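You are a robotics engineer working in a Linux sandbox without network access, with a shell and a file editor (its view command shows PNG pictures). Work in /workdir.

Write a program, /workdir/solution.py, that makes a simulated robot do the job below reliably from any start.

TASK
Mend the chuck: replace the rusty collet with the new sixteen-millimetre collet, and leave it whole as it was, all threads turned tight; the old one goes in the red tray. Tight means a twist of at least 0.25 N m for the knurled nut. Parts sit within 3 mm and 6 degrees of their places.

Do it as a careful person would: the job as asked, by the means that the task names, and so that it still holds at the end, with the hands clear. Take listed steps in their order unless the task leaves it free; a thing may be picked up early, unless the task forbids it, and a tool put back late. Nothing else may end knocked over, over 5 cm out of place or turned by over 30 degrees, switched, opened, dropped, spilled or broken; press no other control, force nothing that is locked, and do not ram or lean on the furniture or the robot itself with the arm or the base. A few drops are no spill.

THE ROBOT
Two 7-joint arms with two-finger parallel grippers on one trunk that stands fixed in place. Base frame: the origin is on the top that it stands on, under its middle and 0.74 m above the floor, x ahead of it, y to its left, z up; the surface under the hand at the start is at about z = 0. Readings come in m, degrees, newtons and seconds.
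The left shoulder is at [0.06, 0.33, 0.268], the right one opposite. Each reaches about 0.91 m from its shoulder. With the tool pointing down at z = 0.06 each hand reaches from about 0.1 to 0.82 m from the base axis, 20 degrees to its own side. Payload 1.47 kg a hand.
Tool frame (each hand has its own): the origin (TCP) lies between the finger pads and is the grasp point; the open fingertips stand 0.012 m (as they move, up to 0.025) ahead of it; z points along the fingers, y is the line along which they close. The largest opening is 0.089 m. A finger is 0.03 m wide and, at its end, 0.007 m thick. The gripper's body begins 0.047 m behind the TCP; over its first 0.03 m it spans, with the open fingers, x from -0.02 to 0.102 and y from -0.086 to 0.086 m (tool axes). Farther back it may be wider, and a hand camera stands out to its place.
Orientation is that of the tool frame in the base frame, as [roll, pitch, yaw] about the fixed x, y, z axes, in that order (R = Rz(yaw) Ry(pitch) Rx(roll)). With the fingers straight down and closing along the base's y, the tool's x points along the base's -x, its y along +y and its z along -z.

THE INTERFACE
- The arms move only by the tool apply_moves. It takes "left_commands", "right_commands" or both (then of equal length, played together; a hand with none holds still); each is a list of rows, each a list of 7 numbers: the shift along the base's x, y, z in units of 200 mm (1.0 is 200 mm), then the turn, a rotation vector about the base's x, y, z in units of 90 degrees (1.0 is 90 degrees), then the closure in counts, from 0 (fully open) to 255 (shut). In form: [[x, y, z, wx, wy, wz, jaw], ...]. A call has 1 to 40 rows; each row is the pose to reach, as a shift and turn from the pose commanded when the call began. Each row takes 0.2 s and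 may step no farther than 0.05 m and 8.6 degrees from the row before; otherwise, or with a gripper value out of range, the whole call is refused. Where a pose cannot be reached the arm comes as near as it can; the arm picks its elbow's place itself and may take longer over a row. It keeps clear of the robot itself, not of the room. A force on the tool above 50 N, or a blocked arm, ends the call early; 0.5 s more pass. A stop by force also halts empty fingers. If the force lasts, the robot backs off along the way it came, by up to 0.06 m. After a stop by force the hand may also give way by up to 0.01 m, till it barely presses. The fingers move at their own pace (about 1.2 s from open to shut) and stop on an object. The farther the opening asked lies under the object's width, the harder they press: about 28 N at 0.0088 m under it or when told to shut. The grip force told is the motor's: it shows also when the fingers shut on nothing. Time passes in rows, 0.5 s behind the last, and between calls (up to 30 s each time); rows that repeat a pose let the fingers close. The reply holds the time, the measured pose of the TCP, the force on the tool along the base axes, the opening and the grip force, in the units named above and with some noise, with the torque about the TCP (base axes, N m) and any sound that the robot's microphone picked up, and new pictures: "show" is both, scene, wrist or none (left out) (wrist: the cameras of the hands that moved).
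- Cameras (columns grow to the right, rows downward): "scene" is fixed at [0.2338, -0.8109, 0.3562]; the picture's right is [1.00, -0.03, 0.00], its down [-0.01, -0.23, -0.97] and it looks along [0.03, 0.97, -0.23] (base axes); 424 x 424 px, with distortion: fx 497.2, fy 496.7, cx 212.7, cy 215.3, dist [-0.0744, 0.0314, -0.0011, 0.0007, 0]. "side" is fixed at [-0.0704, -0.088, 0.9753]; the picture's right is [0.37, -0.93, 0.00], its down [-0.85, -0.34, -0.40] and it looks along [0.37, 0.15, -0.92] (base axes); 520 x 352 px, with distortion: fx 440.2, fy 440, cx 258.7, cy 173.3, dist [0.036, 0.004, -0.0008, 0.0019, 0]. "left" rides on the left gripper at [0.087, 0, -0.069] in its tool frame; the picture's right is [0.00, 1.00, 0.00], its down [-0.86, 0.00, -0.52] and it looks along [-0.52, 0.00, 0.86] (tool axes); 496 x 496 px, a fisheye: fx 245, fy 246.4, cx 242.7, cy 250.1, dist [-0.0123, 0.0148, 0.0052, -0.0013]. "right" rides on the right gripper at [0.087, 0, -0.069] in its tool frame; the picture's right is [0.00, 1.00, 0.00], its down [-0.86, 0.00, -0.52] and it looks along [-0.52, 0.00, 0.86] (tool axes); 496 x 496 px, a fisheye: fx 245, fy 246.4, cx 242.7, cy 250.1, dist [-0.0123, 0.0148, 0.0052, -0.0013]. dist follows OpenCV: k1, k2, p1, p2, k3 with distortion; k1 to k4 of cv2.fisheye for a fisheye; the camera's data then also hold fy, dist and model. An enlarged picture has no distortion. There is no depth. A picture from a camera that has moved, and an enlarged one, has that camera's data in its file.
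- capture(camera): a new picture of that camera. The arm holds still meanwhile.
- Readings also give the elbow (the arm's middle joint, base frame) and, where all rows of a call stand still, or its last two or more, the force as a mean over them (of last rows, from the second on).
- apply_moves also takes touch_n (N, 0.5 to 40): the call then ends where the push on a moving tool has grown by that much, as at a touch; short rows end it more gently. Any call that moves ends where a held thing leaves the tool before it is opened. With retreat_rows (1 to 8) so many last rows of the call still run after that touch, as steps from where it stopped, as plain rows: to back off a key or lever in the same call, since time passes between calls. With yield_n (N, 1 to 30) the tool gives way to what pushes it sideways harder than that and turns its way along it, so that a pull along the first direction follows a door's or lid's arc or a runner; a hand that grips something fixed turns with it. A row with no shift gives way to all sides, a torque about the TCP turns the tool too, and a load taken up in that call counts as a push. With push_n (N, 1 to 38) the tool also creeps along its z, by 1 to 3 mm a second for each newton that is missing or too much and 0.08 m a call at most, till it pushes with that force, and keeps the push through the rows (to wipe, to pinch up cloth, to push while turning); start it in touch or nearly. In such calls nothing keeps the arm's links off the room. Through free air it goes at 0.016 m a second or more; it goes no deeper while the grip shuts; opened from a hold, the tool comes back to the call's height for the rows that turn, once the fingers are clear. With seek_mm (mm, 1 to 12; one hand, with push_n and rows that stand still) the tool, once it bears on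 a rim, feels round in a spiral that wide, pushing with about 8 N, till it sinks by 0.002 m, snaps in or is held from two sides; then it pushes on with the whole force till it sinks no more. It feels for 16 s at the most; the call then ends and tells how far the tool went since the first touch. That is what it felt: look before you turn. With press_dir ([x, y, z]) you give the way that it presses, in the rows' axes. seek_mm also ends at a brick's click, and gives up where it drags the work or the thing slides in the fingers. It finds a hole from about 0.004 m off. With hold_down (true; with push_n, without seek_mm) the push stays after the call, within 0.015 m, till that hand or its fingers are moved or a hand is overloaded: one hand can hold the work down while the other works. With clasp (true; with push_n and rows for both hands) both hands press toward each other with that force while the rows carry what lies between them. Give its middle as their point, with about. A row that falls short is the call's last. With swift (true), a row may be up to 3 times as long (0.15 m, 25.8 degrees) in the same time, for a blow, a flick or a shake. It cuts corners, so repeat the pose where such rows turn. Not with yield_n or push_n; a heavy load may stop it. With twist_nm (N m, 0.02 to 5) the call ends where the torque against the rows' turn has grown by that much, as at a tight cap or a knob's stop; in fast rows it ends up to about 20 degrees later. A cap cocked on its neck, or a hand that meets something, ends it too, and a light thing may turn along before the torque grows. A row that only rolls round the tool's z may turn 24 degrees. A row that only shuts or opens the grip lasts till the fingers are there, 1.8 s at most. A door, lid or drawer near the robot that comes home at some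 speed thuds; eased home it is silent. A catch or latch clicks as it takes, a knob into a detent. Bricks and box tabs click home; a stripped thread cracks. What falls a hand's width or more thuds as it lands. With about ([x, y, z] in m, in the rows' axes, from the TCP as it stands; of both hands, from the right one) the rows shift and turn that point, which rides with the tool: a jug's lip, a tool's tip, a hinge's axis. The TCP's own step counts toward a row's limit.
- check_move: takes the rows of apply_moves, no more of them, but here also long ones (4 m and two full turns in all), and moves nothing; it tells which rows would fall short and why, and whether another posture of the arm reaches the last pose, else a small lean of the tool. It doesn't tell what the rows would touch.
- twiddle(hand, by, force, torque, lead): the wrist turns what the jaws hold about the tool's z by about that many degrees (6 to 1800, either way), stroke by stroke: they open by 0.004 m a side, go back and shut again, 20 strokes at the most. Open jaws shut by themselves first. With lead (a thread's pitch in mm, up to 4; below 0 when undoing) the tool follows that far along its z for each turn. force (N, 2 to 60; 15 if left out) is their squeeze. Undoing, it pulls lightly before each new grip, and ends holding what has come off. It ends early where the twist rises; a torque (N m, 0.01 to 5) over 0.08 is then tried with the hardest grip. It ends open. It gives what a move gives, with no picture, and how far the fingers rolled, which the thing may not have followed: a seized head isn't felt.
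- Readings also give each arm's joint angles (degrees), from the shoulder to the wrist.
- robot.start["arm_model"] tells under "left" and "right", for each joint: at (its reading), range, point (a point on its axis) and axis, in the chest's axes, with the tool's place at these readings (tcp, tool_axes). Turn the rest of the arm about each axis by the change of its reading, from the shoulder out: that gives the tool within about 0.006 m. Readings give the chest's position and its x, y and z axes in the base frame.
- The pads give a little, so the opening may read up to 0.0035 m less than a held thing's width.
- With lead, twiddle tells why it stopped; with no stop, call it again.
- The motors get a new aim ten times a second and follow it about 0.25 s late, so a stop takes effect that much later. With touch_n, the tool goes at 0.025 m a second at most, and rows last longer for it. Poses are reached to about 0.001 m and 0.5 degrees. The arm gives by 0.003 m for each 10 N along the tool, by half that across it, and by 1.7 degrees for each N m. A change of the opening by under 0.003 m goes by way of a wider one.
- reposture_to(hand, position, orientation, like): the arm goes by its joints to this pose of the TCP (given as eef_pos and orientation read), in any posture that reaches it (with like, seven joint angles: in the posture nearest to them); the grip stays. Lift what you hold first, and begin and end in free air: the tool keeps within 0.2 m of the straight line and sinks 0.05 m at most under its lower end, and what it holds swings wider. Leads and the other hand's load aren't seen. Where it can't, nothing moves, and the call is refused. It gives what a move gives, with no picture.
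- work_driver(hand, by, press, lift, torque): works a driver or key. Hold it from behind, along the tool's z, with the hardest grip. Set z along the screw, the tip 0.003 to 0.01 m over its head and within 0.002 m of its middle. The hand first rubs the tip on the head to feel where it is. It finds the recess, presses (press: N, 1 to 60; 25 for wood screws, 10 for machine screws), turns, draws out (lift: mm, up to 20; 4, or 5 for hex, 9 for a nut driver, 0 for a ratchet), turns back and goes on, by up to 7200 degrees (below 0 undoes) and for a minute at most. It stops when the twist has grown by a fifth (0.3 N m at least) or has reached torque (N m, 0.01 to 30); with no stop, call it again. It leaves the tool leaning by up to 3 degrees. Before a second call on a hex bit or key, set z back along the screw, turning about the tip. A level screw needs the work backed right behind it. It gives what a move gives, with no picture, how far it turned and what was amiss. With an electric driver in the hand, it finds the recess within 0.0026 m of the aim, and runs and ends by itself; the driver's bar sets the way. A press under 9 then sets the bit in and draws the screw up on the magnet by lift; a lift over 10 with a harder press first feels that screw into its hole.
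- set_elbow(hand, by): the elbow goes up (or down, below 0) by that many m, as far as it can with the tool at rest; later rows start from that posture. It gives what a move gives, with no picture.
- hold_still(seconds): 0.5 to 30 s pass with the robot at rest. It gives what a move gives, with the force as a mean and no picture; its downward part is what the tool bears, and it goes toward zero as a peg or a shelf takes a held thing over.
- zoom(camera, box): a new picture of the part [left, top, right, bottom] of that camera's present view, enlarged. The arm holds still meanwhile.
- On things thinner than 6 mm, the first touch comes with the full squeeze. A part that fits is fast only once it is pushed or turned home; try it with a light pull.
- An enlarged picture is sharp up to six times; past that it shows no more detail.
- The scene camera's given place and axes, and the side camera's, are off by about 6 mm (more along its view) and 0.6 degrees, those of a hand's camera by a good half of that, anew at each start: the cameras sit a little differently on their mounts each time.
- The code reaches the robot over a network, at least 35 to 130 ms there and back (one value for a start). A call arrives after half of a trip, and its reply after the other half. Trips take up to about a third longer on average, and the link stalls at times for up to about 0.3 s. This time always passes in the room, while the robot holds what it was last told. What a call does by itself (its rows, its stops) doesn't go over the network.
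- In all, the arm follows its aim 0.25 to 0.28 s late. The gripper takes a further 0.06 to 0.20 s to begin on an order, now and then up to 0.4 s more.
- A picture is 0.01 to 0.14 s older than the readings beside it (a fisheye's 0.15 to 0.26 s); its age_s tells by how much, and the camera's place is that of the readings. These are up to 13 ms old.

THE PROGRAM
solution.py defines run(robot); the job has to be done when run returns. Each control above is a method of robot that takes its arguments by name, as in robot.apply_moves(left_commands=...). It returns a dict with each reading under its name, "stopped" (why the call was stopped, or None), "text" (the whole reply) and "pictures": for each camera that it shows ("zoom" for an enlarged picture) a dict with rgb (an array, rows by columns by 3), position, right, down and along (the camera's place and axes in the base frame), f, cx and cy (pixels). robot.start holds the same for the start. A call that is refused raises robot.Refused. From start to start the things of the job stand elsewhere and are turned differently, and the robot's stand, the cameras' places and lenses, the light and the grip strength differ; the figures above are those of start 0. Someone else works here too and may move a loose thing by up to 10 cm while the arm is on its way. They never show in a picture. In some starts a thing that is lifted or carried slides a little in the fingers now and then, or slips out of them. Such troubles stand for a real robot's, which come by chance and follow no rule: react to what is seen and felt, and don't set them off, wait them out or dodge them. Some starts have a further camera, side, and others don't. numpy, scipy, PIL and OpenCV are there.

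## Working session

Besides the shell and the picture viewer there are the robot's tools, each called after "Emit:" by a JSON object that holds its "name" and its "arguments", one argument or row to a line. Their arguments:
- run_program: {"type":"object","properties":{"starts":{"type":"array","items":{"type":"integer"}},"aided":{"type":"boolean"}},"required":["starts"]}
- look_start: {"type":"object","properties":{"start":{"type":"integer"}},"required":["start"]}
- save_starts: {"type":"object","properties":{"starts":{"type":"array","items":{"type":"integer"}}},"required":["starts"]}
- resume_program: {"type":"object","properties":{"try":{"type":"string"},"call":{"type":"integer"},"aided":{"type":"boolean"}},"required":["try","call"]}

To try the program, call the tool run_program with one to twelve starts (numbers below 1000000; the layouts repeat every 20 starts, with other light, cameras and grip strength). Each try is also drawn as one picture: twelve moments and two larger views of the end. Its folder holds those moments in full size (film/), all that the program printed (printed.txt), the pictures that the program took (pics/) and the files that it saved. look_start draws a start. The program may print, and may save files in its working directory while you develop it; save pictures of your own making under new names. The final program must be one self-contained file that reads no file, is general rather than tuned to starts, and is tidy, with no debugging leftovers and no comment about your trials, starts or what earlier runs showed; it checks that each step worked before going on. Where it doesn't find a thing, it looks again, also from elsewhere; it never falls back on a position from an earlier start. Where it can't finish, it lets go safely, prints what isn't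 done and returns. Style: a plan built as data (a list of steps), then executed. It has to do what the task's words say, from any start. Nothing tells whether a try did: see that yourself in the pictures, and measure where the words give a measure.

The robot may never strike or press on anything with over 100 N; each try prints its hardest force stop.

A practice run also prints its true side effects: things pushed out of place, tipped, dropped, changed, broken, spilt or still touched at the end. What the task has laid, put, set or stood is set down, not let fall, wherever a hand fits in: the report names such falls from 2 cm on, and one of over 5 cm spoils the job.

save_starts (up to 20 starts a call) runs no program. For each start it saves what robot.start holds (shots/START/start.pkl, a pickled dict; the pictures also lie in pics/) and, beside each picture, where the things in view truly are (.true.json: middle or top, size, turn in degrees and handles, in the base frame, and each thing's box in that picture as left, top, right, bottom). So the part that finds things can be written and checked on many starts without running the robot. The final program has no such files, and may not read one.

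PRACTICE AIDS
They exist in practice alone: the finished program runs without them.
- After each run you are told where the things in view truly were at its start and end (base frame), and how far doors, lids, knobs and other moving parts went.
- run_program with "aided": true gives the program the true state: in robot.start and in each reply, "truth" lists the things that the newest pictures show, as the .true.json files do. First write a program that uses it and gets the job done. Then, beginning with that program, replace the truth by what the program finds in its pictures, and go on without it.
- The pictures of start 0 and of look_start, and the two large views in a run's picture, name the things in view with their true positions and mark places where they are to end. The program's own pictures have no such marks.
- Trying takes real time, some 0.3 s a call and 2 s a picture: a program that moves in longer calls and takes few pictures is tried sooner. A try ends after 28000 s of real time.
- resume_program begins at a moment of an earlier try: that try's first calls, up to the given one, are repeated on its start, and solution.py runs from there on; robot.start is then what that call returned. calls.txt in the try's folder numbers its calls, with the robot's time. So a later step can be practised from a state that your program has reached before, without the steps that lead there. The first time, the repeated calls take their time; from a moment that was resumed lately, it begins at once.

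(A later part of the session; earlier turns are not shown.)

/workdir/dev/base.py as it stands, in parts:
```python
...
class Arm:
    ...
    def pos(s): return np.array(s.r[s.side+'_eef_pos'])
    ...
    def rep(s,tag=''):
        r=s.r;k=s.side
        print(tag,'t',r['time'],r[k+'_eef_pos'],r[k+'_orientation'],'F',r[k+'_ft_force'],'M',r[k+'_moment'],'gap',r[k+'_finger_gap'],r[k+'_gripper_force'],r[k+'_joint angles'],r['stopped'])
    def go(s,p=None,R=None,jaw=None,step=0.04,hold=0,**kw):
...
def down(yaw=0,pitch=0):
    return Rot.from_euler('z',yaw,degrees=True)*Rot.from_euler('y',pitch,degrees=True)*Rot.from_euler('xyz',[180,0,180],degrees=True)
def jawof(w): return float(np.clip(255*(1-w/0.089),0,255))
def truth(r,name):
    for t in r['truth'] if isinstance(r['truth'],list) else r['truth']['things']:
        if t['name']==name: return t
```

Emit:
{"name": "run_program", "arguments": {
  "starts": [0],
  "aided": true
}}

```text
start 0: the program ran to its end; ended at 11 s after 13 calls; force stops 0; side effects: none; picture: runs/002_start0/film.png
truly, at the start (base frame, m): sixteen-millimetre collet middle [0.418, -0.244, 0.021], turned -34.0 degrees; knurled nut middle [0.305, -0.11, 0.083], turned -90.0 degrees; rusty collet middle [0.305, -0.11, 0.072], turned -90.0 degrees; red tray top [0.184, 0.197, 0.004], turned -114.0 degrees; collet leaflet middle [0.536, 0.068, 0.133], turned -106.0 degrees; four-millimetre collet middle [0.29, -0.263, 0.029], turned -115.0 degrees; ten-millimetre collet middle [0.267, -0.312, 0.029], turned -98.0 degrees; collet block middle [0.263, -0.31, 0.01], turned -115.0 degrees; scrap tray middle [0.184, 0.197, 0.016], turned -114.0 degrees
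truly, at the end (base frame, m): sixteen-millimetre collet middle [0.418, -0.244, 0.021], turned -34.0 degrees; knurled nut middle [0.305, -0.11, 0.083], turned -90.0 degrees; rusty collet middle [0.305, -0.11, 0.072], turned -90.0 degrees; red tray top [0.184, 0.197, 0.004], turned -114.0 degrees; four-millimetre collet middle [0.29, -0.263, 0.029], turned -115.0 degrees; ten-millimetre collet middle [0.267, -0.312, 0.029], turned -98.0 degrees; collet block middle [0.263, -0.31, 0.01], turned -115.0 degrees; scrap tray middle [0.184, 0.197, 0.016], turned -114.0 degrees; collet leaflet middle [0.536, 0.068, 0.133], turned -106.0 degrees
, 'size': [0.132, 0.102], 'yaw': -114.0}, {'name': 'collet leaflet', 'centre': [0.536, 0.068, 0.133], 'size': [0.42, 0.193, 0.265], 'yaw': -106.0, 'tilt': 0, 'foot_top_z': [0.0, 0.265]}, {'name': 'four-millimetre collet', 'centre': [0.29, -0.263, 0.029], 'size': [0.032, 0.032, 0.041], 'yaw': -115.0, 'tilt': 0, 'foot_top_z': [0.008, 0.049]}, {'name': 'ten-millimetre collet', 'centre': [0.267, -0.312, 0.029], 'size': [0.032, 0.032, 0.041], 'yaw': -98.0, 'tilt': 0, 'foot_top_z': [0.008, 0.049]}, {'name': 'collet block', 'centre': [0.263, -0.31, 0.01], 'size': [0.16, 0.06, 0.02], 'yaw': -115.0, 'tilt': 0, 'foot_top_z': [0.0, 0.02]}, {'name': 'scrap tray', 'centre': [0.184, 0.197, 0.016], 'size': [0.14, 0.11, 0.032], 'yaw': -114.0, 'tilt': 0, 'foot_top_z': [0.0, 0.032]}]
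1.08 times; it has an f, cx and cy of its own
{'position': array([0.2947, 0.0932, 0.3664]), 'right': array([ 9.e-04,  1.e+00, -5.e-04]), 'down': array([ 8.556e-01, -5.000e-04,  5.177e-01]), 'along': array([ 0.5177, -0.001 , -0.8556]), 'f': 265.4, 'cx': 309.2, 'cy': 160.9, 'age_s': 0.19} (496, 496, 3)
go t 2.9 [0.2993, 0.3002, 0.3486] [180.0, 0.0, -180.0] F [0.6, 0.6, 0.2] M [0.01, 0.0, 0.01] gap 0.0889 0.1 [29.8, -48.1, -13.3, 134.4, -9.8, 92.9, -159.6] None
go t 4.5 [0.3048, -0.1096, 0.3442] [-179.8, 0.1, -180.0] F [0.3, -0.7, -0.4] M [0.0, -0.02, 0.07] gap 0.0888 0.1 [81.5, -34.1, -28.2, 124.3, -15.6, 86.8, -121.6] None
go t 6.0 [0.3044, -0.1095, 0.1615] [-179.9, -0.1, -180.0] F [0.2, 0.3, 0.2] M [-0.02, -0.02, 0.01] gap 0.0888 0.0 [80.3, -27.9, -37.1, 149.9, -20.2, 54.9, -121.6] None
{'position': array([ 0.2179, -0.1092,  0.2299]), 'right': array([ 0.0011,  1.    , -0.0017]), 'down': array([ 8.563e-01, -1.000e-04,  5.165e-01]), 'along': array([ 0.5165, -0.0021, -0.8563]), 'f': 885.2, 'cx': 238.5, 'cy': 268.0, 'age_s': 0.182} (496, 496, 3)
go t 6.9 [0.3042, -0.1101, 0.2018] [179.8, 0.2, -179.9] F [-0.1, -0.3, -0.3] M [-0.04, 0.01, 0.01] gap 0.0888 0.1 [79.4, -32.0, -33.9, 146.0, -19.5, 62.6, -121.2] None
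go t 8.7 [0.4183, -0.2451, 0.1993] [180.0, 0.0, -180.0] F [0.4, -0.5, 0.2] M [0.0, 0.0, 0.0] gap 0.0888 0.1 [72.4, -30.7, -53.4, 138.5, -27.2, 63.8, -144.0] None
go t 9.8 [0.4194, -0.2427, 0.0995] [-179.9, -0.1, -179.9] F [-0.8, 0.0, -0.1] M [-0.01, 0.0, -0.02] gap 0.0888 0.0 [83.0, -17.6, -70.4, 146.6, -25.0, 42.4, -147.5] None
go t 11.3 [0.3493, -0.2456, 0.1991] [179.9, 0.4, 180.0] F [0.0, 0.4, 0.1] M [-0.01, -0.02, 0.02] gap 0.0888 0.0 [64.0, -44.2, -41.8, 149.8, -30.0, 68.7, -137.1] None
```

```bash
cd /workdir; ls -R runs/002_start0; cat runs/002_start0/calls.txt; cat > dev/grid.py <<'E'
import sys,cv2,numpy as np
out=sys.argv[1]; cols=int(sys.argv[2]); sz=int(sys.argv[3]); fs=sys.argv[4:]
ims=[]
for f in fs:
    im=cv2.imread(f); k=sz/max(im.shape[:2]); im=cv2.resize(im,None,fx=k,fy=k,interpolation=cv2.INTER_CUBIC if k>1 else cv2.INTER_AREA)
    c=np.zeros((sz,sz,3),np.uint8); c[:im.shape[0],:im.shape[1]]=im[:sz,:sz]
    p=f.split('/'); cv2.putText(c,(p[1] if len(p)>2 else '')+' '+p[-1][:-4],(3,14),0,0.45,(0,255,255),1)
    ims.append(c)
while len(ims)%cols: ims.append(np.zeros_like(ims[0]))
cv2.imwrite(out,np.vstack([np.hstack(ims[i:i+cols]) for i in range(0,len(ims),cols)]))
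E
python3 dev/grid.py view/a.png 4 496 $(ls runs/002_start0/pics/*.png | grep -v /000_)
```

```text
runs/002_start0:
calls.txt
film
film.png
pics
printed.txt
solution.py

runs/002_start0/film:
00_0s.png
01_0s.png
02_6s.png
03_6s.png
04_6s.png
05_6s.png
06_11s.png
07_11s.png
08_11s.png
09_11s.png
10_11s.png
11_11s.png

runs/002_start0/pics:
000_left.json
000_left.png
000_right.json
000_right.png
000_scene.json
000_scene.png
000_side.json
000_side.png
001_zoom.json
001_zoom.png
002_zoom.json
002_zoom.png
003_zoom.json
003_zoom.png
004_zoom.json
004_zoom.png
007_right.json
007_right.png
009_zoom.json
009_zoom.png
012_right.json
012_right.png
013_zoom.json
013_zoom.png
1 0.1 s zoom
2 0.1 s zoom
3 0.2 s zoom
4 0.3 s zoom
5 2.9 s apply_moves
6 4.5 s apply_moves
7 6.0 s apply_moves
8 6.1 s zoom
9 6.9 s apply_moves
10 8.7 s apply_moves
11 9.8 s apply_moves
12 9.9 s zoom
13 11.3 s apply_moves
```

View /workdir/view/a.png

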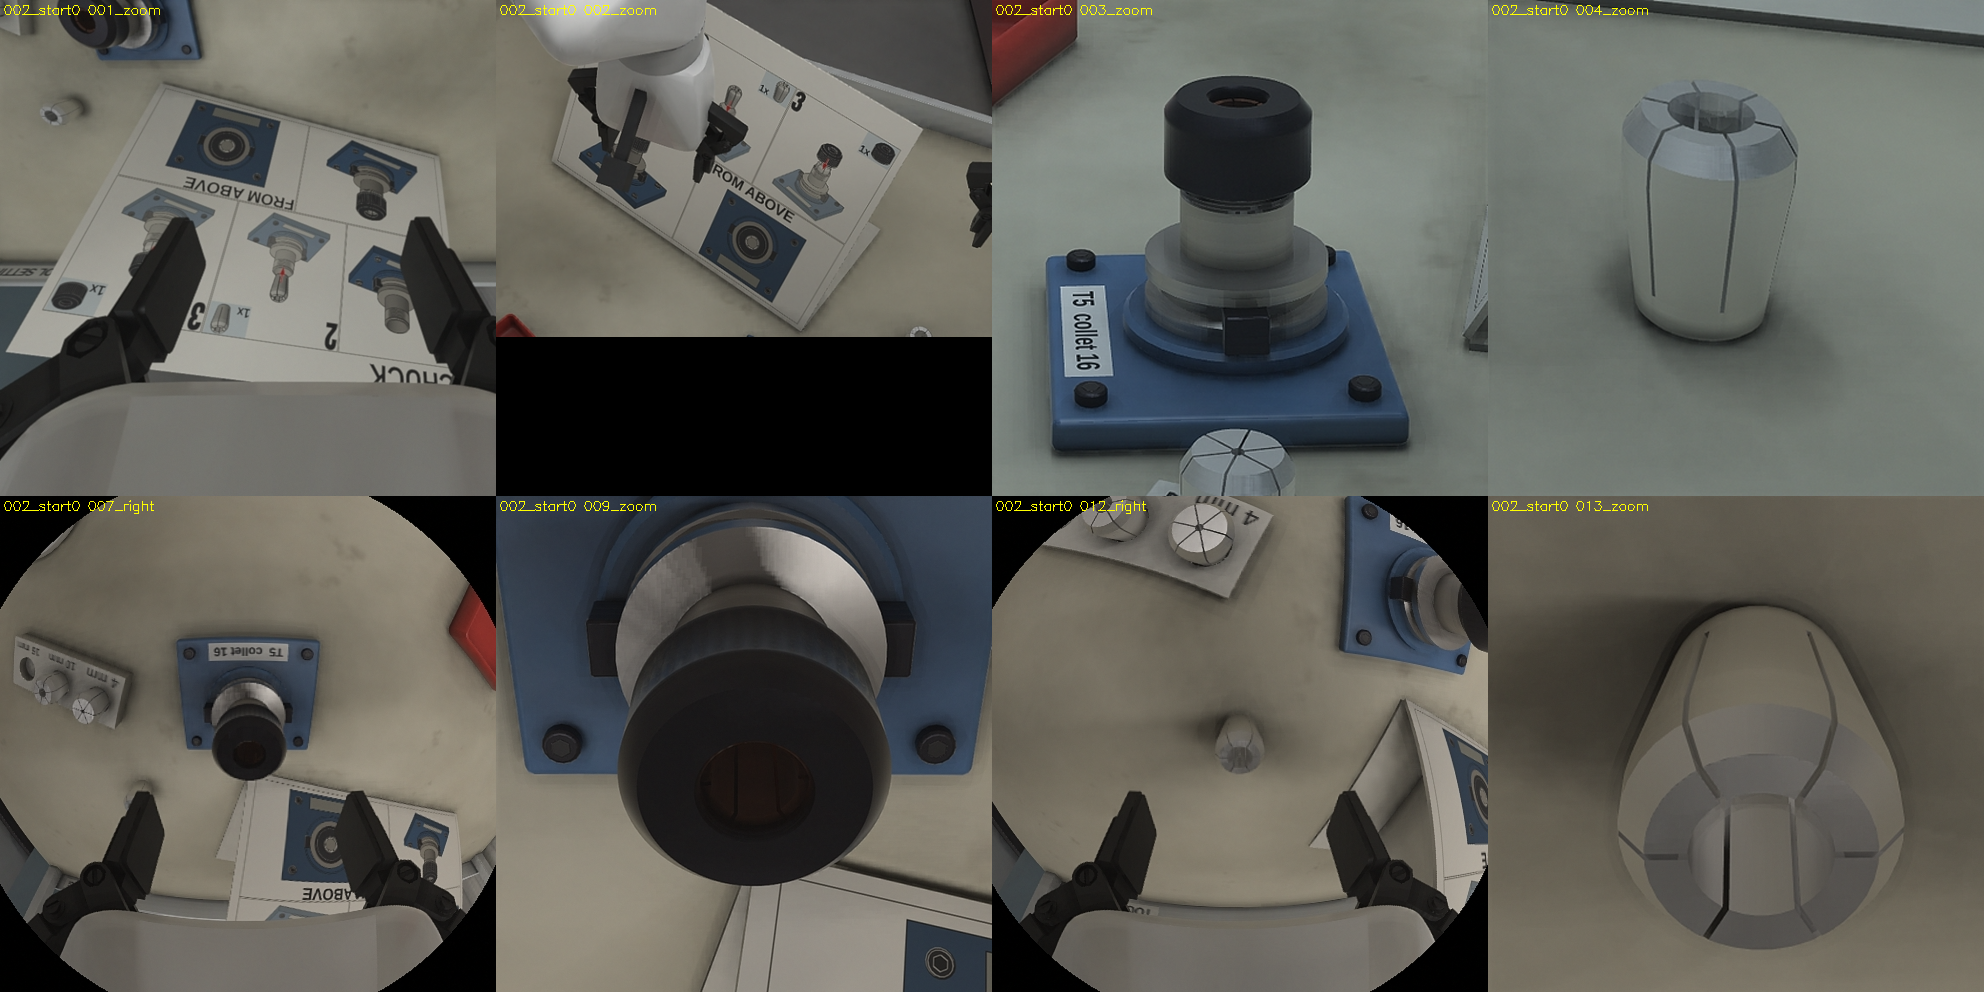

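```bash
cd /workdir; cat dev/base.py > solution.py; cat >> solution.py <<'E'
def run(robot):
    L=Arm(robot,'left'); A=Arm(robot,'right')
    L.go([0.3,0.3,0.35])
    A.r=L.r
    A.go([0.305,-0.11,0.346])
    A.go([0.305,-0.11,0.14],hold=2)
    A.go([0.305,-0.11,0.088],jaw=jawof(0.07),hold=2)
    A.go([0.305,-0.11,0.088],hold=2,show='wrist')
    r=robot.zoom(camera='scene',box=[190,230,310,350])
    A.r=robot.twiddle(hand='right',by=-360,force=30,lead=-1.5); print(A.r['text']); print(truth(A.r,'knurled nut'))
    r=robot.zoom(camera='scene',box=[190,230,310,350]); print(truth(r,'knurled nut'))
    A.r=robot.twiddle(hand='right',by=-1080,force=30,lead=-1.5); print(A.r['text'])
    r=robot.zoom(camera='scene',box=[190,230,310,350]); print(truth(r,'knurled nut'))
E
```

```text
(no output)
```

Emit:
{"name": "run_program", "arguments": {
  "starts": [0],
  "aided": true
}}

```text
start 0: the program ran to its end; ended at 109 s after 10 calls; force stops 0; side effects: none; picture: runs/003_start0/film.png
truly, at the start (base frame, m): sixteen-millimetre collet middle [0.418, -0.244, 0.021], turned -34.0 degrees; knurled nut middle [0.305, -0.11, 0.083], turned -90.0 degrees; rusty collet middle [0.305, -0.11, 0.072], turned -90.0 degrees; red tray top [0.184, 0.197, 0.004], turned -114.0 degrees; collet leaflet middle [0.536, 0.068, 0.133], turned -106.0 degrees; four-millimetre collet middle [0.29, -0.263, 0.029], turned -115.0 degrees; ten-millimetre collet middle [0.267, -0.312, 0.029], turned -98.0 degrees; collet block middle [0.263, -0.31, 0.01], turned -115.0 degrees; scrap tray middle [0.184, 0.197, 0.016], turned -114.0 degrees
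truly, at the end (base frame, m): sixteen-millimetre collet middle [0.418, -0.244, 0.021], turned -34.0 degrees; knurled nut middle [0.305, -0.11, 0.087], turned -30.0 degrees; rusty collet middle [0.305, -0.11, 0.072], turned -90.0 degrees; red tray top [0.184, 0.197, 0.004], turned -114.0 degrees; four-millimetre collet middle [0.29, -0.263, 0.029], turned -115.0 degrees; ten-millimetre collet middle [0.267, -0.312, 0.029], turned -98.0 degrees; collet block middle [0.263, -0.31, 0.01], turned -115.0 degrees; collet leaflet middle [0.536, 0.068, 0.133], turned -106.0 degrees; scrap tray middle [0.184, 0.197, 0.016], turned -114.0 degrees
M [0.0, 0.0, 0.0] gap 0.0888 0.0 [80.3, -25.2, -38.5, 151.8, -20.2, 50.2, -122.2] None
go t 7.3 [0.3041, -0.1108, 0.089] [180.0, 0.0, -179.9] F [0.2, -0.2, 0.0] M [-0.03, -0.01, 0.01] gap 0.0703 0.2 [82.0, -16.7, -42.3, 155.8, -18.3, 38.1, -124.5] None
go t 8.4 [0.3053, -0.1107, 0.088] [180.0, 0.1, -179.9] F [-0.5, 0.2, -0.1] M [-0.02, -0.03, -0.01] gap 0.0703 0.1 [82.1, -16.4, -42.5, 155.8, -18.1, 37.8, -124.8] None
time: 43.1
left_eef_pos: [0.2989, 0.3009, 0.348]
left_orientation: [180.0, 0.0, -179.9]
left_ft_force: [-0.7, 0.1, 0.0]
left_mean force: [-0.14, 0.08, -0.14]
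left_moment: [-0.01, -0.04, -0.01]
left_finger_gap: 0.0889
left_gripper_force: 0.1
left_joint angles: [29.8, -48.2, -13.3, 134.5, -9.9, 92.9, -159.6]
left_elbow: [-0.0943, 0.4331, 0.4973]
right_eef_pos: [0.3044, -0.11, 0.0891]
right_orientation: [-180.0, -0.3, -179.7]
right_ft_force: [-0.7, -0.6, -0.5]
right_mean force: [0.09, -0.3, 0.1]
right_moment: [-0.01, 0.03, -0.01]
right_finger_gap: 0.0738
right_gripper_force: 0.1
right_joint angles: [79.5, -15.8, -39.6, 155.6, -16.0, 38.0, -126.5]
right_elbow: [0.0866, -0.3789, 0.5607]
chest position: [-0.0001, 0.0001, 0.268]
chest axes: [[1.0, 0.0, 0.0], [0.0, 1.0, 0.0], [0.0, 0.0, 1.0]]
fingers rolled: -360.0
strokes: 3
{'name': 'knurled nut', 'centre': [0.305, -0.11, 0.084], 'size': [0.05, 0.05, 0.028], 'yaw': -90.0, 'tilt': 0, 'foot_top_z': [0.07, 0.098]}
{'name': 'knurled nut', 'centre': [0.305, -0.11, 0.084], 'size': [0.05, 0.05, 0.028], 'yaw': -90.0, 'tilt': 0, 'foot_top_z': [0.07, 0.098]}
time: 108.6
left_eef_pos: [0.2989, 0.3009, 0.348]
left_orientation: [180.0, 0.0, -179.9]
left_ft_force: [-0.8, -1.1, 0.1]
left_mean force: [0.06, 0.0, -0.08]
left_moment: [-0.01, 0.02, 0.0]
left_finger_gap: 0.0889
left_gripper_force: 0.1
left_joint angles: [29.8, -48.2, -13.3, 134.5, -9.9, 92.9, -159.6]
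left_elbow: [-0.0943, 0.4331, 0.4973]
right_eef_pos: [0.3047, -0.1102, 0.0923]
right_orientation: [-179.7, 0.0, -119.8]
right_ft_force: [-0.2, 0.8, 0.3]
right_mean force: [-0.26, 0.06, 0.03]
right_moment: [0.03, 0.02, -0.02]
right_finger_gap: 0.0738
right_gripper_force: 0.1
right_joint angles: [100.9, -25.7, -62.0, 154.3, -34.1, 43.6, -172.7]
right_elbow: [0.1254, -0.4232, 0.5432]
chest position: [-0.0001, 0.0001, 0.268]
chest axes: [[1.0, 0.0, 0.0], [0.0, 1.0, 0.0], [0.0, 0.0, 1.0]]
fingers rolled: -780.0
strokes: 5
{'name': 'knurled nut', 'centre': [0.305, -0.11, 0.087], 'size': [0.05, 0.05, 0.028], 'yaw': -30.0, 'tilt': 0, 'foot_top_z': [0.073, 0.101]}
```

```bash
cd /workdir; cat runs/003_start0/calls.txt; python3 dev/grid.py view/a.png 4 400 $(ls runs/003_start0/pics/*.png | grep -v /000_)
```

```text
1 2.0 s apply_moves
2 3.7 s apply_moves
3 5.9 s apply_moves
4 7.3 s apply_moves
5 8.4 s apply_moves
6 8.5 s zoom
7 43.1 s twiddle
8 43.2 s zoom
9 108.6 s twiddle
10 108.6 s zoom
```

View /workdir/view/a.png

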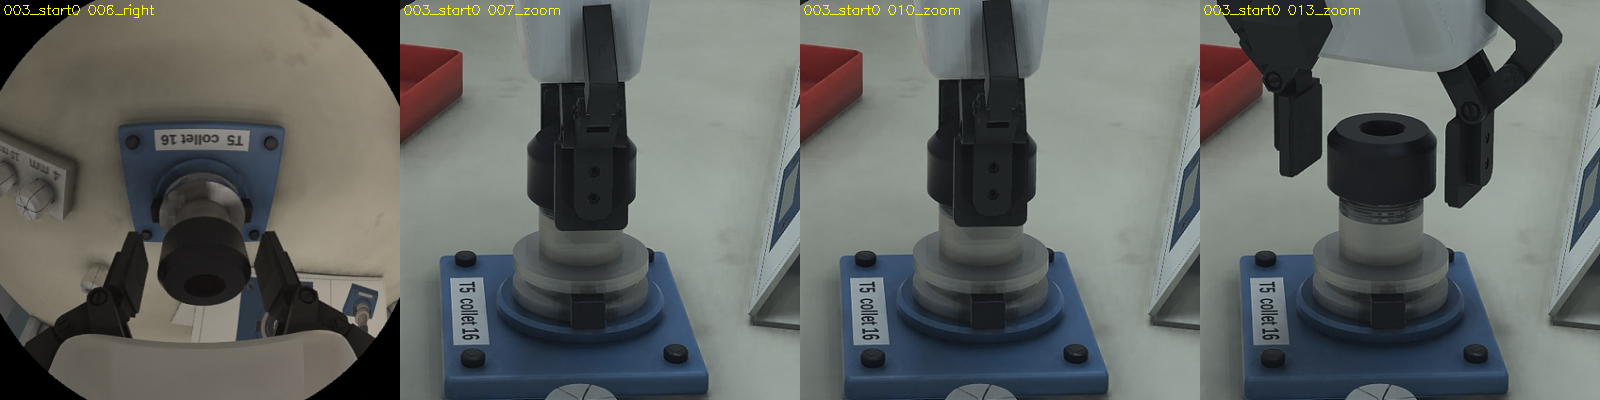

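```bash
cd /workdir; cat dev/base.py > solution.py; cat >> solution.py <<'E'
def extra(r): return [l for l in r['text'].split('\n') if not l.startswith(('left_','right_','chest','time'))], {k:v for k,v in r.items() if not k.startswith(('left_','right_','chest','text','truth','pictures'))}
def run(robot):
    print(robot.start.keys())
    A=Arm(robot,'right')
    for i in range(4):
        A.r=robot.twiddle(hand='right',by=-720,force=30,lead=-1.5); A.rep(); print(extra(A.r)); print(truth(A.r,'knurled nut'))
        r=robot.zoom(camera='scene',box=[190,230,310,350])
        if A.r['right_finger_gap']<0.055: break
E
```

```text
(no output)
```

Emit:
{"name": "resume_program", "arguments": {
  "try": "003_start0",
  "call": 9,
  "aided": true
}}

```text
start 0: the program ran to its end; ended at 175 s after 2 calls; force stops 0; side effects: ch nut is still touched; picture: runs/004_start0/film.png
truly, at the start (base frame, m): sixteen-millimetre collet middle [0.418, -0.244, 0.021], turned -34.0 degrees; knurled nut middle [0.305, -0.11, 0.083], turned -90.0 degrees; rusty collet middle [0.305, -0.11, 0.072], turned -90.0 degrees; red tray top [0.184, 0.197, 0.004], turned -114.0 degrees; collet leaflet middle [0.536, 0.068, 0.133], turned -106.0 degrees; four-millimetre collet middle [0.29, -0.263, 0.029], turned -115.0 degrees; ten-millimetre collet middle [0.267, -0.312, 0.029], turned -98.0 degrees; collet block middle [0.263, -0.31, 0.01], turned -115.0 degrees; scrap tray middle [0.184, 0.197, 0.016], turned -114.0 degrees
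truly, at the end (base frame, m): sixteen-millimetre collet middle [0.418, -0.244, 0.021], turned -34.0 degrees; knurled nut middle [0.306, -0.11, 0.092], turned 132.0 degrees; rusty collet middle [0.305, -0.11, 0.072], turned -90.0 degrees; red tray top [0.184, 0.197, 0.004], turned -114.0 degrees; four-millimetre collet middle [0.29, -0.263, 0.029], turned -115.0 degrees; ten-millimetre collet middle [0.267, -0.312, 0.029], turned -98.0 degrees; collet block middle [0.263, -0.31, 0.01], turned -115.0 degrees; collet leaflet middle [0.536, 0.068, 0.133], turned -106.0 degrees; scrap tray middle [0.184, 0.197, 0.016], turned -114.0 degrees
dict_keys(['stopped', 'text', 'time', 'left_eef_pos', 'left_orientation', 'left_ft_force', 'left_mean force', 'left_moment', 'left_finger_gap', 'left_gripper_force', 'left_joint angles', 'left_elbow', 'right_eef_pos', 'right_orientation', 'right_ft_force', 'right_mean force', 'right_moment', 'right_finger_gap', 'right_gripper_force', 'right_joint angles', 'right_elbow', 'chest position', 'chest axes', 'fingers rolled', 'strokes', 'truth', 'pictures', 'arm_model'])
 t 174.6 [0.3056, -0.1101, 0.0977] [179.9, 0.2, 54.9] F [-1.0, -0.8, -1.1] M [0.01, -0.04, 0.03] gap 0.0489 27.5 [52.9, -14.1, -11.5, 155.4, -4.7, 38.7, -9.4] it has come off its thread and is still held
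(['fingers rolled: -358.0', 'strokes: 6', 'stopped: it has come off its thread and is still held'], {'stopped': 'it has come off its thread and is still held', 'time': 174.6, 'fingers rolled': -358.0, 'strokes': 6})
{'name': 'knurled nut', 'centre': [0.306, -0.11, 0.092], 'size': [0.05, 0.05, 0.028], 'yaw': 132.0, 'tilt': 0, 'foot_top_z': [0.078, 0.106]}
```

```bash
cd /workdir; cat dev/base.py > solution.py; cat >> solution.py <<'E'
def extra(r): return [l for l in r['text'].split('\n') if not l.startswith(('left_','right_','chest','time'))]
def run(robot):
    A=Arm(robot,'right'); A.jaw=255
    p=A.pos()
    A.go(p+[0,0,0.04],step=0.01)
    r=robot.zoom(camera='scene',box=[190,210,310,330]); print(truth(r,'knurled nut'))
    A.go(p+[0,0,0.07],down(0),show='wrist')
    r=robot.zoom(camera='right',box=[170,170,320,320])
    A.go([0.30,0.02,0.17])
    A.go([0.30,0.02,0.04])
    A.go([0.30,0.02,0.01],step=0.004,touch_n=3); print(extra(A.r))
    A.go(jaw=jawof(0.07),hold=2,show='wrist'); print(truth(A.r,'knurled nut'))
    A.go([0.30,0.02,0.16],show='wrist')
    A.go([0.305,-0.11,0.16],show='wrist')
    r=robot.zoom(camera='right',box=[190,190,300,300])
    r=robot.zoom(camera='scene',box=[210,250,280,320])
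    A.go([0.305,-0.11,0.087],jaw=jawof(0.05),hold=2)
    A.go([0.305,-0.11,0.087],hold=2)
    A.go(jaw=jawof(0.025),hold=3,show='wrist')
    r=robot.zoom(camera='scene',box=[210,250,280,320])
    for i in range(3):
        A.go(A.pos()+[0,0,0.005],hold=2); print(truth(A.r,'rusty collet'))
    A.go([0.305,-0.11,0.16],show='wrist')
    r=robot.zoom(camera='right',box=[190,190,300,300])
    r=robot.zoom(camera='scene',box=[190,210,310,330]); print(truth(r,'rusty collet'))
E
```

```text
(no output)
```

Emit:
{"name": "resume_program", "arguments": {
  "try": "004_start0",
  "call": 10,
  "aided": true
}}

```text
start 0: the program ran to its end; ended at 201 s after 22 calls; force stops 2, the hardest at 56 N; side effects: none; picture: runs/005_start0/film.png
truly, at the start (base frame, m): sixteen-millimetre collet middle [0.418, -0.244, 0.021], turned -34.0 degrees; knurled nut middle [0.305, -0.11, 0.083], turned -90.0 degrees; rusty collet middle [0.305, -0.11, 0.072], turned -90.0 degrees; red tray top [0.184, 0.197, 0.004], turned -114.0 degrees; collet leaflet middle [0.536, 0.068, 0.133], turned -106.0 degrees; four-millimetre collet middle [0.29, -0.263, 0.029], turned -115.0 degrees; ten-millimetre collet middle [0.267, -0.312, 0.029], turned -98.0 degrees; collet block middle [0.263, -0.31, 0.01], turned -115.0 degrees; scrap tray middle [0.184, 0.197, 0.016], turned -114.0 degrees
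truly, at the end (base frame, m): sixteen-millimetre collet middle [0.418, -0.244, 0.021], turned -34.0 degrees; knurled nut middle [0.3, 0.02, 0.014], turned -102.0 degrees; rusty collet middle [0.305, -0.11, 0.072], turned -90.0 degrees; red tray top [0.184, 0.197, 0.004], turned -114.0 degrees; four-millimetre collet middle [0.29, -0.263, 0.029], turned -115.0 degrees; ten-millimetre collet middle [0.267, -0.312, 0.029], turned -98.0 degrees; collet block middle [0.263, -0.31, 0.01], turned -115.0 degrees; collet leaflet middle [0.536, 0.068, 0.133], turned -106.0 degrees; scrap tray middle [0.184, 0.197, 0.016], turned -114.0 degrees
], 'size': [0.05, 0.05, 0.028], 'yaw': -102.0, 'tilt': 0, 'foot_top_z': [0.0, 0.028]}
go t 190.2 [0.3016, 0.0185, 0.1594] [180.0, 0.2, -179.9] F [-0.1, 0.7, 0.2] M [-0.02, -0.04, 0.01] gap 0.0702 0.0 [82.1, -4.0, -26.5, 133.0, -2.5, 50.5, -122.9] None
go t 191.6 [0.3032, -0.1096, 0.1607] [179.9, 0.1, -179.8] F [-0.1, -0.1, 0.1] M [0.02, 0.04, -0.02] gap 0.0702 0.1 [74.0, -26.5, -31.1, 150.6, -16.7, 53.6, -124.5] None
go t 193.1 [0.305, -0.1097, 0.0846] [-179.9, 0.1, -179.9] F [0.1, -0.2, 0.6] M [0.01, -0.02, -0.02] gap 0.0504 0.1 [75.8, -14.1, -35.6, 156.0, -14.1, 36.4, -127.7] None
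go t 194.3 [0.3052, -0.1096, 0.0881] [180.0, 0.1, -179.9] F [0.7, -0.5, -0.1] M [0.01, -0.01, 0.0] gap 0.0504 0.0 [75.5, -14.9, -35.3, 155.8, -14.4, 37.2, -127.4] None
go t 196.3 [0.3051, -0.1098, 0.088] [-179.9, 0.1, -179.9] F [0.2, -0.1, -0.5] M [-0.28, 0.0, 0.06] gap 0.0387 27.7 [75.5, -14.9, -35.3, 155.8, -14.5, 37.2, -127.4] None
go t 197.5 [0.3051, -0.1098, 0.088] [-179.8, 0.2, -179.9] F [3.9, 5.3, -12.3] M [-0.62, -0.14, -0.26] gap 0.0387 27.7 [75.4, -14.9, -35.1, 155.9, -14.6, 37.2, -127.2] None
{'name': 'rusty collet', 'centre': [0.305, -0.11, 0.072], 'size': [0.032, 0.032, 0.041], 'yaw': -90.0, 'tilt': 0, 'foot_top_z': [0.051, 0.092]}
go t 198.7 [0.305, -0.1098, 0.0881] [-179.8, 0.3, -179.9] F [9.5, 12.3, -30.5] M [-0.22, -0.13, -0.06] gap 0.0387 27.6 [75.3, -14.9, -34.9, 155.9, -14.8, 37.2, -127.0] None
{'name': 'rusty collet', 'centre': [0.305, -0.11, 0.072], 'size': [0.032, 0.032, 0.041], 'yaw': -90.0, 'tilt': 0, 'foot_top_z': [0.051, 0.092]}
go t 199.8 [0.305, -0.1098, 0.0881] [-179.8, 0.4, -179.9] F [0.1, -2.2, 0.2] M [0.79, 0.03, 0.27] gap 0.0387 27.8 [75.1, -14.9, -34.7, 155.9, -14.8, 37.1, -126.9] stopped in row 3 (right hand): the force on the tool passed its limit at 51 N (the readings are from after the stop); the commanded pose is now the measured one
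{'name': 'rusty collet', 'centre': [0.305, -0.11, 0.072], 'size': [0.032, 0.032, 0.041], 'yaw': -90.0, 'tilt': 0, 'foot_top_z': [0.051, 0.092]}
go t 200.7 [0.3049, -0.1098, 0.0884] [-179.7, 0.6, -179.9] F [-0.8, 1.2, 1.7] M [-0.71, -0.01, -0.42] gap 0.0387 27.8 [74.9, -14.9, -34.4, 156.0, -15.0, 37.2, -126.7] stopped in row 2 (right hand): the force on the tool passed its limit at 56 N (the readings are from after the stop); the commanded pose is now the measured one
{'name': 'rusty collet', 'centre': [0.305, -0.11, 0.072], 'size': [0.032, 0.032, 0.041], 'yaw': -90.0, 'tilt': 0, 'foot_top_z': [0.051, 0.092]}
```

```bash
cd /workdir; head -c 2200 runs/005_start0/printed.txt; cat runs/005_start0/calls.txt | tail -24 | tr '\n' ';'; python3 dev/grid.py view/a.png 4 460 $(ls runs/005_start0/pics/*.png | grep -v /000_ | tail -13)
```

```text
go t 177.1 [0.304, -0.1104, 0.1384] [179.7, 0.4, 54.3] F [-0.8, 1.6, -2.0] M [0.01, 0.0, 0.03] gap 0.0491 27.5 [52.2, -20.2, -10.1, 152.6, -5.2, 47.7, -8.0] None
{'name': 'knurled nut', 'centre': [0.304, -0.11, 0.132], 'size': [0.05, 0.05, 0.028], 'yaw': 133.0, 'tilt': 0, 'foot_top_z': [0.118, 0.146]}
go t 180.9 [0.3054, -0.1098, 0.1672] [180.0, -0.3, -179.8] F [-0.2, 0.4, -1.9] M [0.0, 0.0, 0.01] gap 0.0491 27.1 [73.0, -26.3, -30.2, 149.4, -15.6, 55.0, -125.6] None
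go t 183.2 [0.2999, 0.0191, 0.1712] [-179.8, 0.1, -179.9] F [-0.3, 0.4, -0.8] M [-0.04, 0.05, -0.01] gap 0.0491 26.7 [81.4, -5.2, -25.4, 132.0, -3.0, 52.8, -122.2] None
go t 185.3 [0.3, 0.0224, 0.0389] [-179.8, 0.2, -179.8] F [-0.5, 0.3, -1.7] M [0.0, 0.0, -0.03] gap 0.0491 26.8 [82.9, 13.4, -26.1, 137.9, 11.2, 30.6, -132.5] None
go t 187.2 [0.3002, 0.0208, 0.0231] [-179.9, 0.1, -179.8] F [0.2, 0.1, -1.9] M [0.03, -0.01, -0.01] gap 0.0491 26.7 [81.4, 15.9, -24.4, 138.1, 13.5, 28.1, -134.4] stopped in row 7 (right hand): the force on the tool changed by as much as was asked; the commanded pose now lies on the row's line, as far along as the tool got
["right joints allow a turn about the tool's z of: [340.0, -50.0]", "stopped in row 7 (right hand): the force on the tool changed by as much as was asked; the commanded pose now lies on the row's line, as far along as the tool got"]
go t 188.8 [0.3001, 0.0208, 0.0231] [-179.9, 0.1, -179.9] F [0.3, -0.2, 0.7] M [0.02, -0.04, 0.0] gap 0.0702 0.2 [81.3, 15.9, -24.4, 138.1, 13.5, 28.1, -134.3] None
{'name': 'knurled nut', 'centre': [0.3, 0.02, 0.014], 'size': [0.05, 0.05, 0.028], 'yaw': -102.0, 'tilt': 0, 'foot_top_z': [0.0, 0.028]}
go t 190.2 [0.3016, 0.0185, 0.1594] [180.0, 0.2, -179.9] F [-0.1, 0.7, 0.2] M [-0.02, -0.04, 0.01] gap 0.0702 0.0 [82.1, -4.0, -26.5, 133.0, -2.5, 50.5, -122.9] None
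go t 191.6 [0.3032, -0.1096, 0.1607] [179.9, 0.1, -179.8] F [-0.1, -0.1, 0.1] M [0.02, 0.04, -0.02] gap 0.0702 0.1 [74.0, -26.5, -31.1, 150.6, -16.7, 53.6, -124.5] None
go t 193.1 [0.305, -0.1097, 0.0846] [-179.9, 0.1, -179.9] F [0.1, -0.2, 0.6] M [0.01, -0.02, -0.02] gap 0.0504 0.1 [75.8, -14.1, -35.6, 156.0, -14.1, 36.4, -127.7] None
go t 194.3 [0.3052, -0.1096, 0.089 109.7 s twiddle;10 175.7 s twiddle;11 177.1 s apply_moves;12 177.1 s zoom;13 180.9 s apply_moves;14 181.0 s zoom;15 183.2 s apply_moves;16 185.3 s apply_moves;17 187.2 s apply_moves;18 188.8 s apply_moves;19 190.2 s apply_moves;20 191.6 s apply_moves;21 191.7 s zoom;22 191.7 s zoom;23 193.1 s apply_moves;24 194.3 s apply_moves;25 196.3 s apply_moves;26 196.3 s zoom;27 197.5 s apply_moves;28 198.7 s apply_moves;29 199.8 s apply_moves;30 200.7 s apply_moves;31 200.8 s zoom;32 200.9 s zoom;
```

View /workdir/view/a.png

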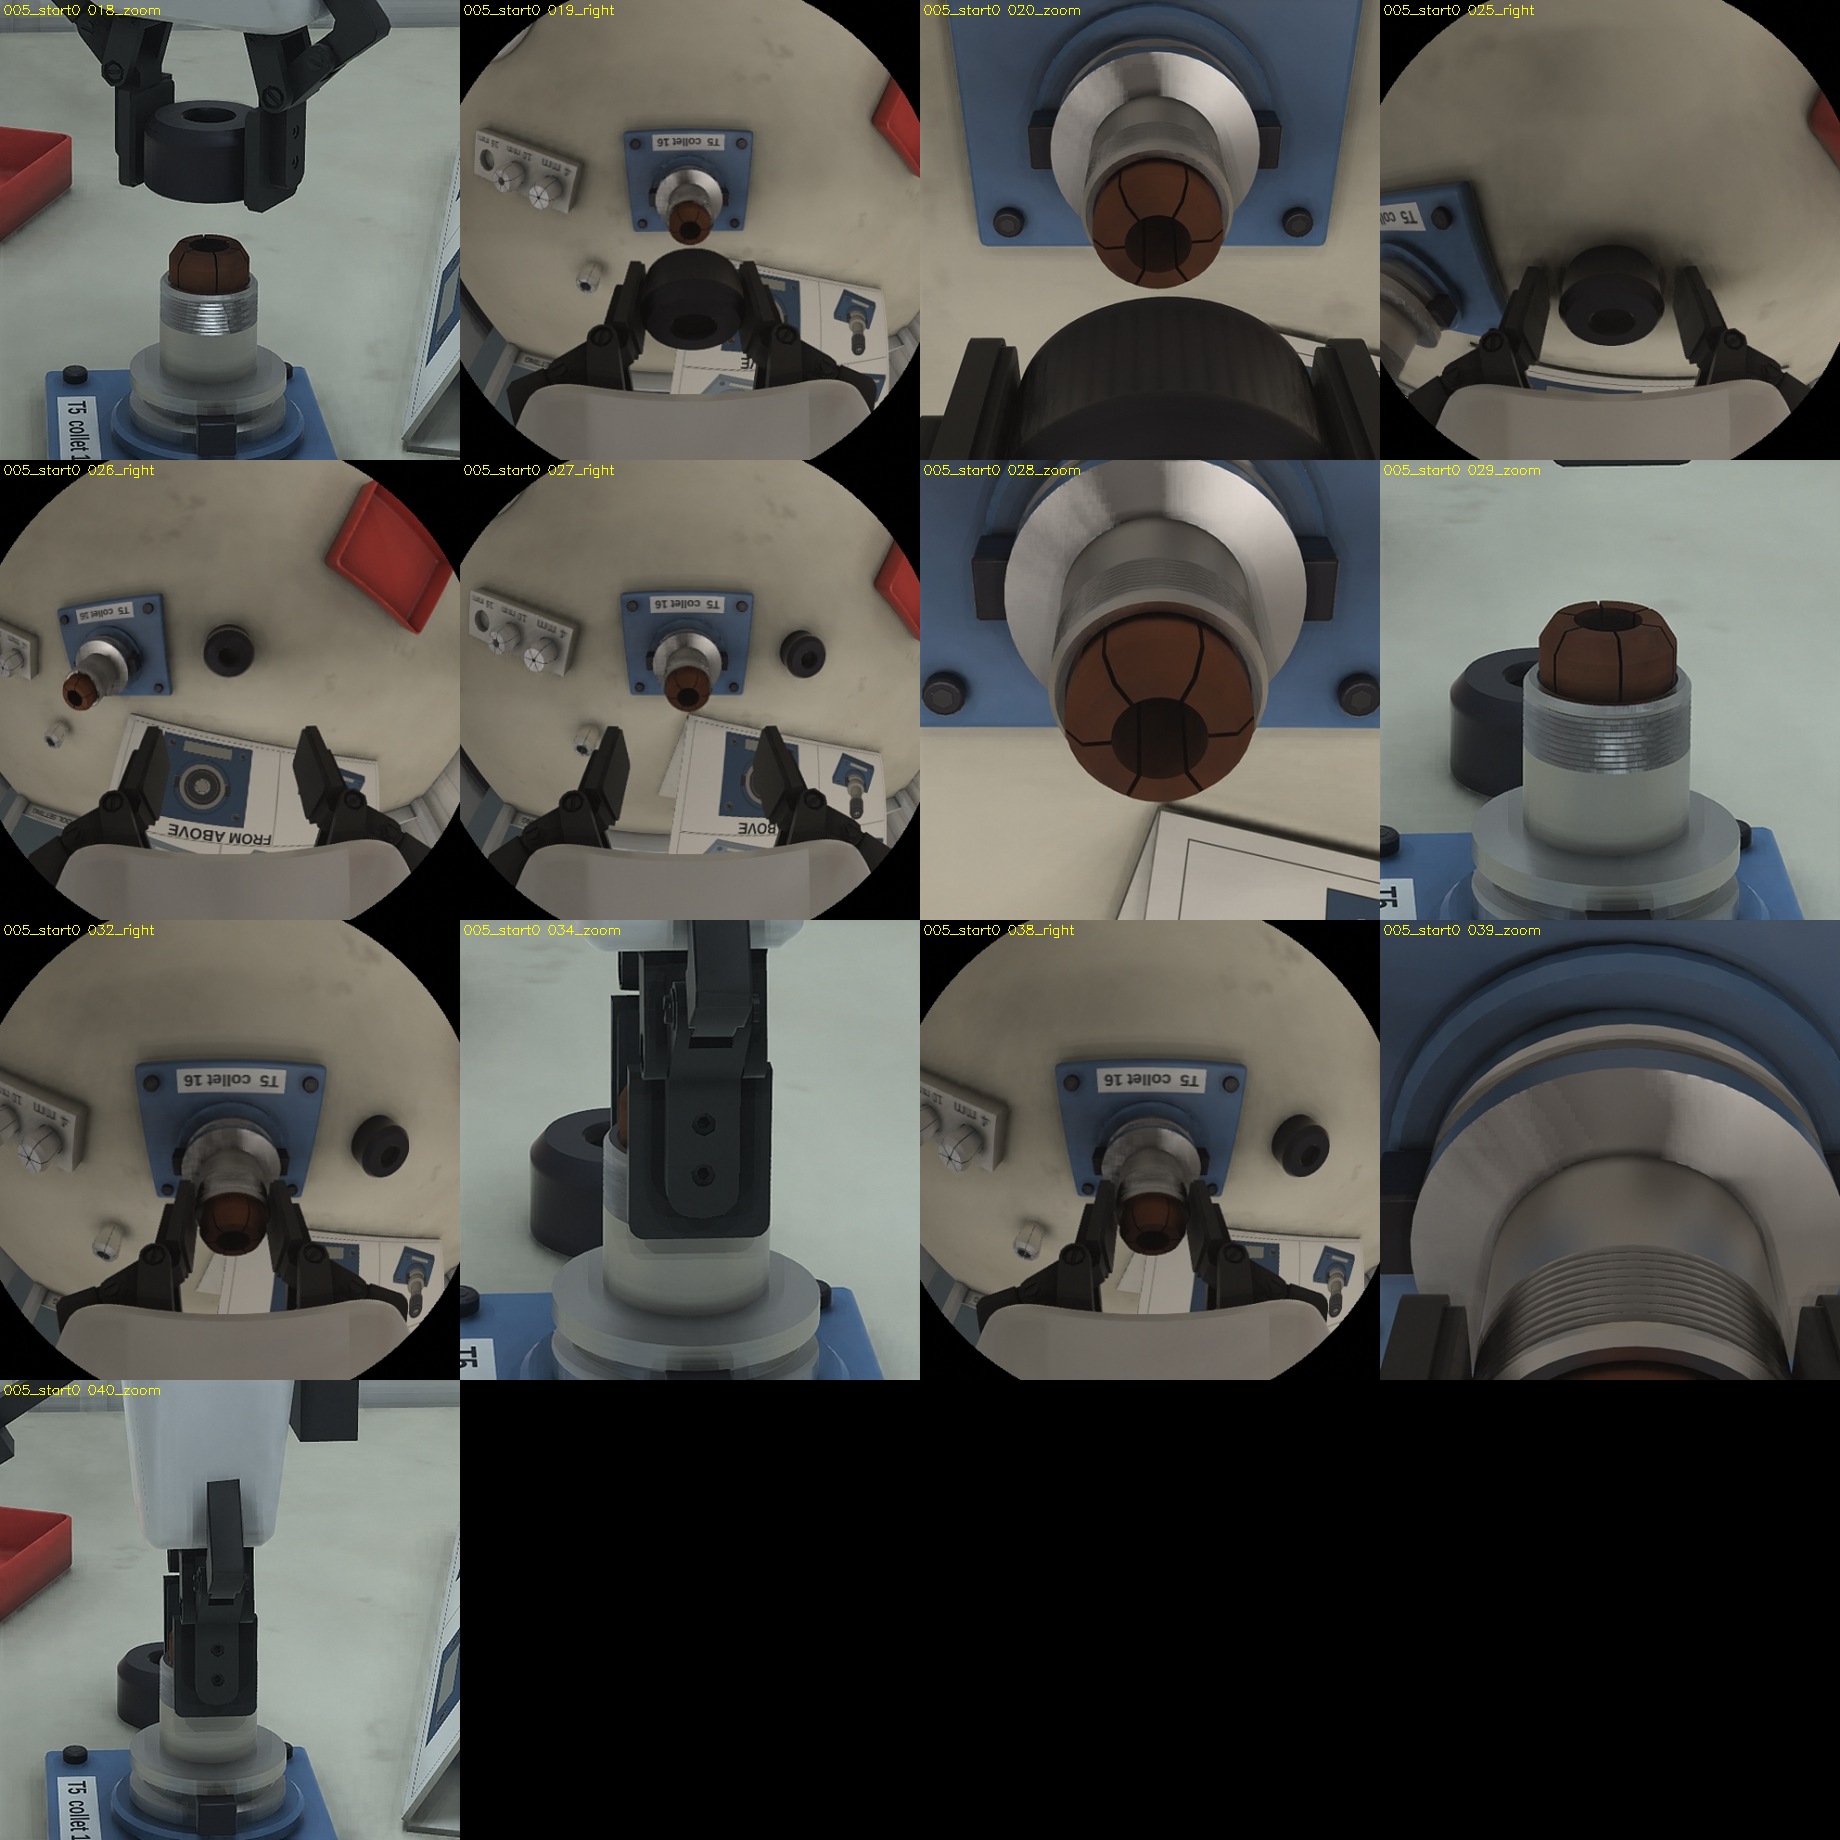

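```bash
cd /workdir; cat dev/base.py > solution.py; cat >> solution.py <<'E'
def extra(r): return [l for l in r['text'].split('\n') if not l.startswith(('left_','right_','chest','time'))]
def run(robot):
    A=Arm(robot,'right'); A.jaw=jawof(0.05)
    A.go([0.305,-0.11,0.115],hold=2)
    A.go([0.305,-0.11,0.102],hold=2)
    A.go(jaw=255,hold=0,show='wrist')
    r=robot.zoom(camera='scene',box=[210,250,280,320])
    for i in range(2):
        A.go(A.pos()+[0,0,0.004],hold=2); print(truth(A.r,'rusty collet'))
    A.go([0.305,-0.11,0.16],show='wrist',touch_n=15)
    r=robot.zoom(camera='right',box=[170,220,320,370])
    r=robot.zoom(camera='scene',box=[190,210,310,330]); print(truth(r,'rusty collet'))
    A.go([0.184,0.197,0.16])
    A.go([0.184,0.197,0.07],hold=2)
    A.go([0.184,0.197,0.045],step=0.003,touch_n=3)
    A.go(jaw=jawof(0.05),show='wrist'); print(truth(A.r,'rusty collet'))
    A.go([0.184,0.197,0.16],show='wrist')
    A.go([0.305,-0.11,0.16],show='wrist')
    r=robot.zoom(camera='right',box=[190,190,300,300])
    A.go([0.418,-0.244,0.16])
    A.go([0.418,-0.244,0.07],hold=2)
    A.go([0.418,-0.244,0.051],hold=2)
    A.go(jaw=255,hold=0,show='wrist')
    A.go([0.418,-0.244,0.15],show='wrist')
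    r=robot.zoom(camera='right',box=[170,220,320,370]); print(truth(r,'sixteen-millimetre collet'))
    A.go([0.305,-0.11,0.15],hold=2)
    A.go([0.305,-0.11,0.135],hold=2,show='wrist')
    r=robot.zoom(camera='right',box=[170,220,320,370]); print(truth(r,'sixteen-millimetre collet'))
    A.go([0.305,-0.11,0.095],step=0.002,touch_n=4); print(truth(A.r,'sixteen-millimetre collet'))
    A.go(jaw=jawof(0.05),show='wrist'); print(truth(A.r,'sixteen-millimetre collet'))
    A.go([0.305,-0.11,0.16],show='wrist')
    r=robot.zoom(camera='right',box=[190,190,300,300]); print(truth(r,'sixteen-millimetre collet'))
E
```

```text
(no output)
```

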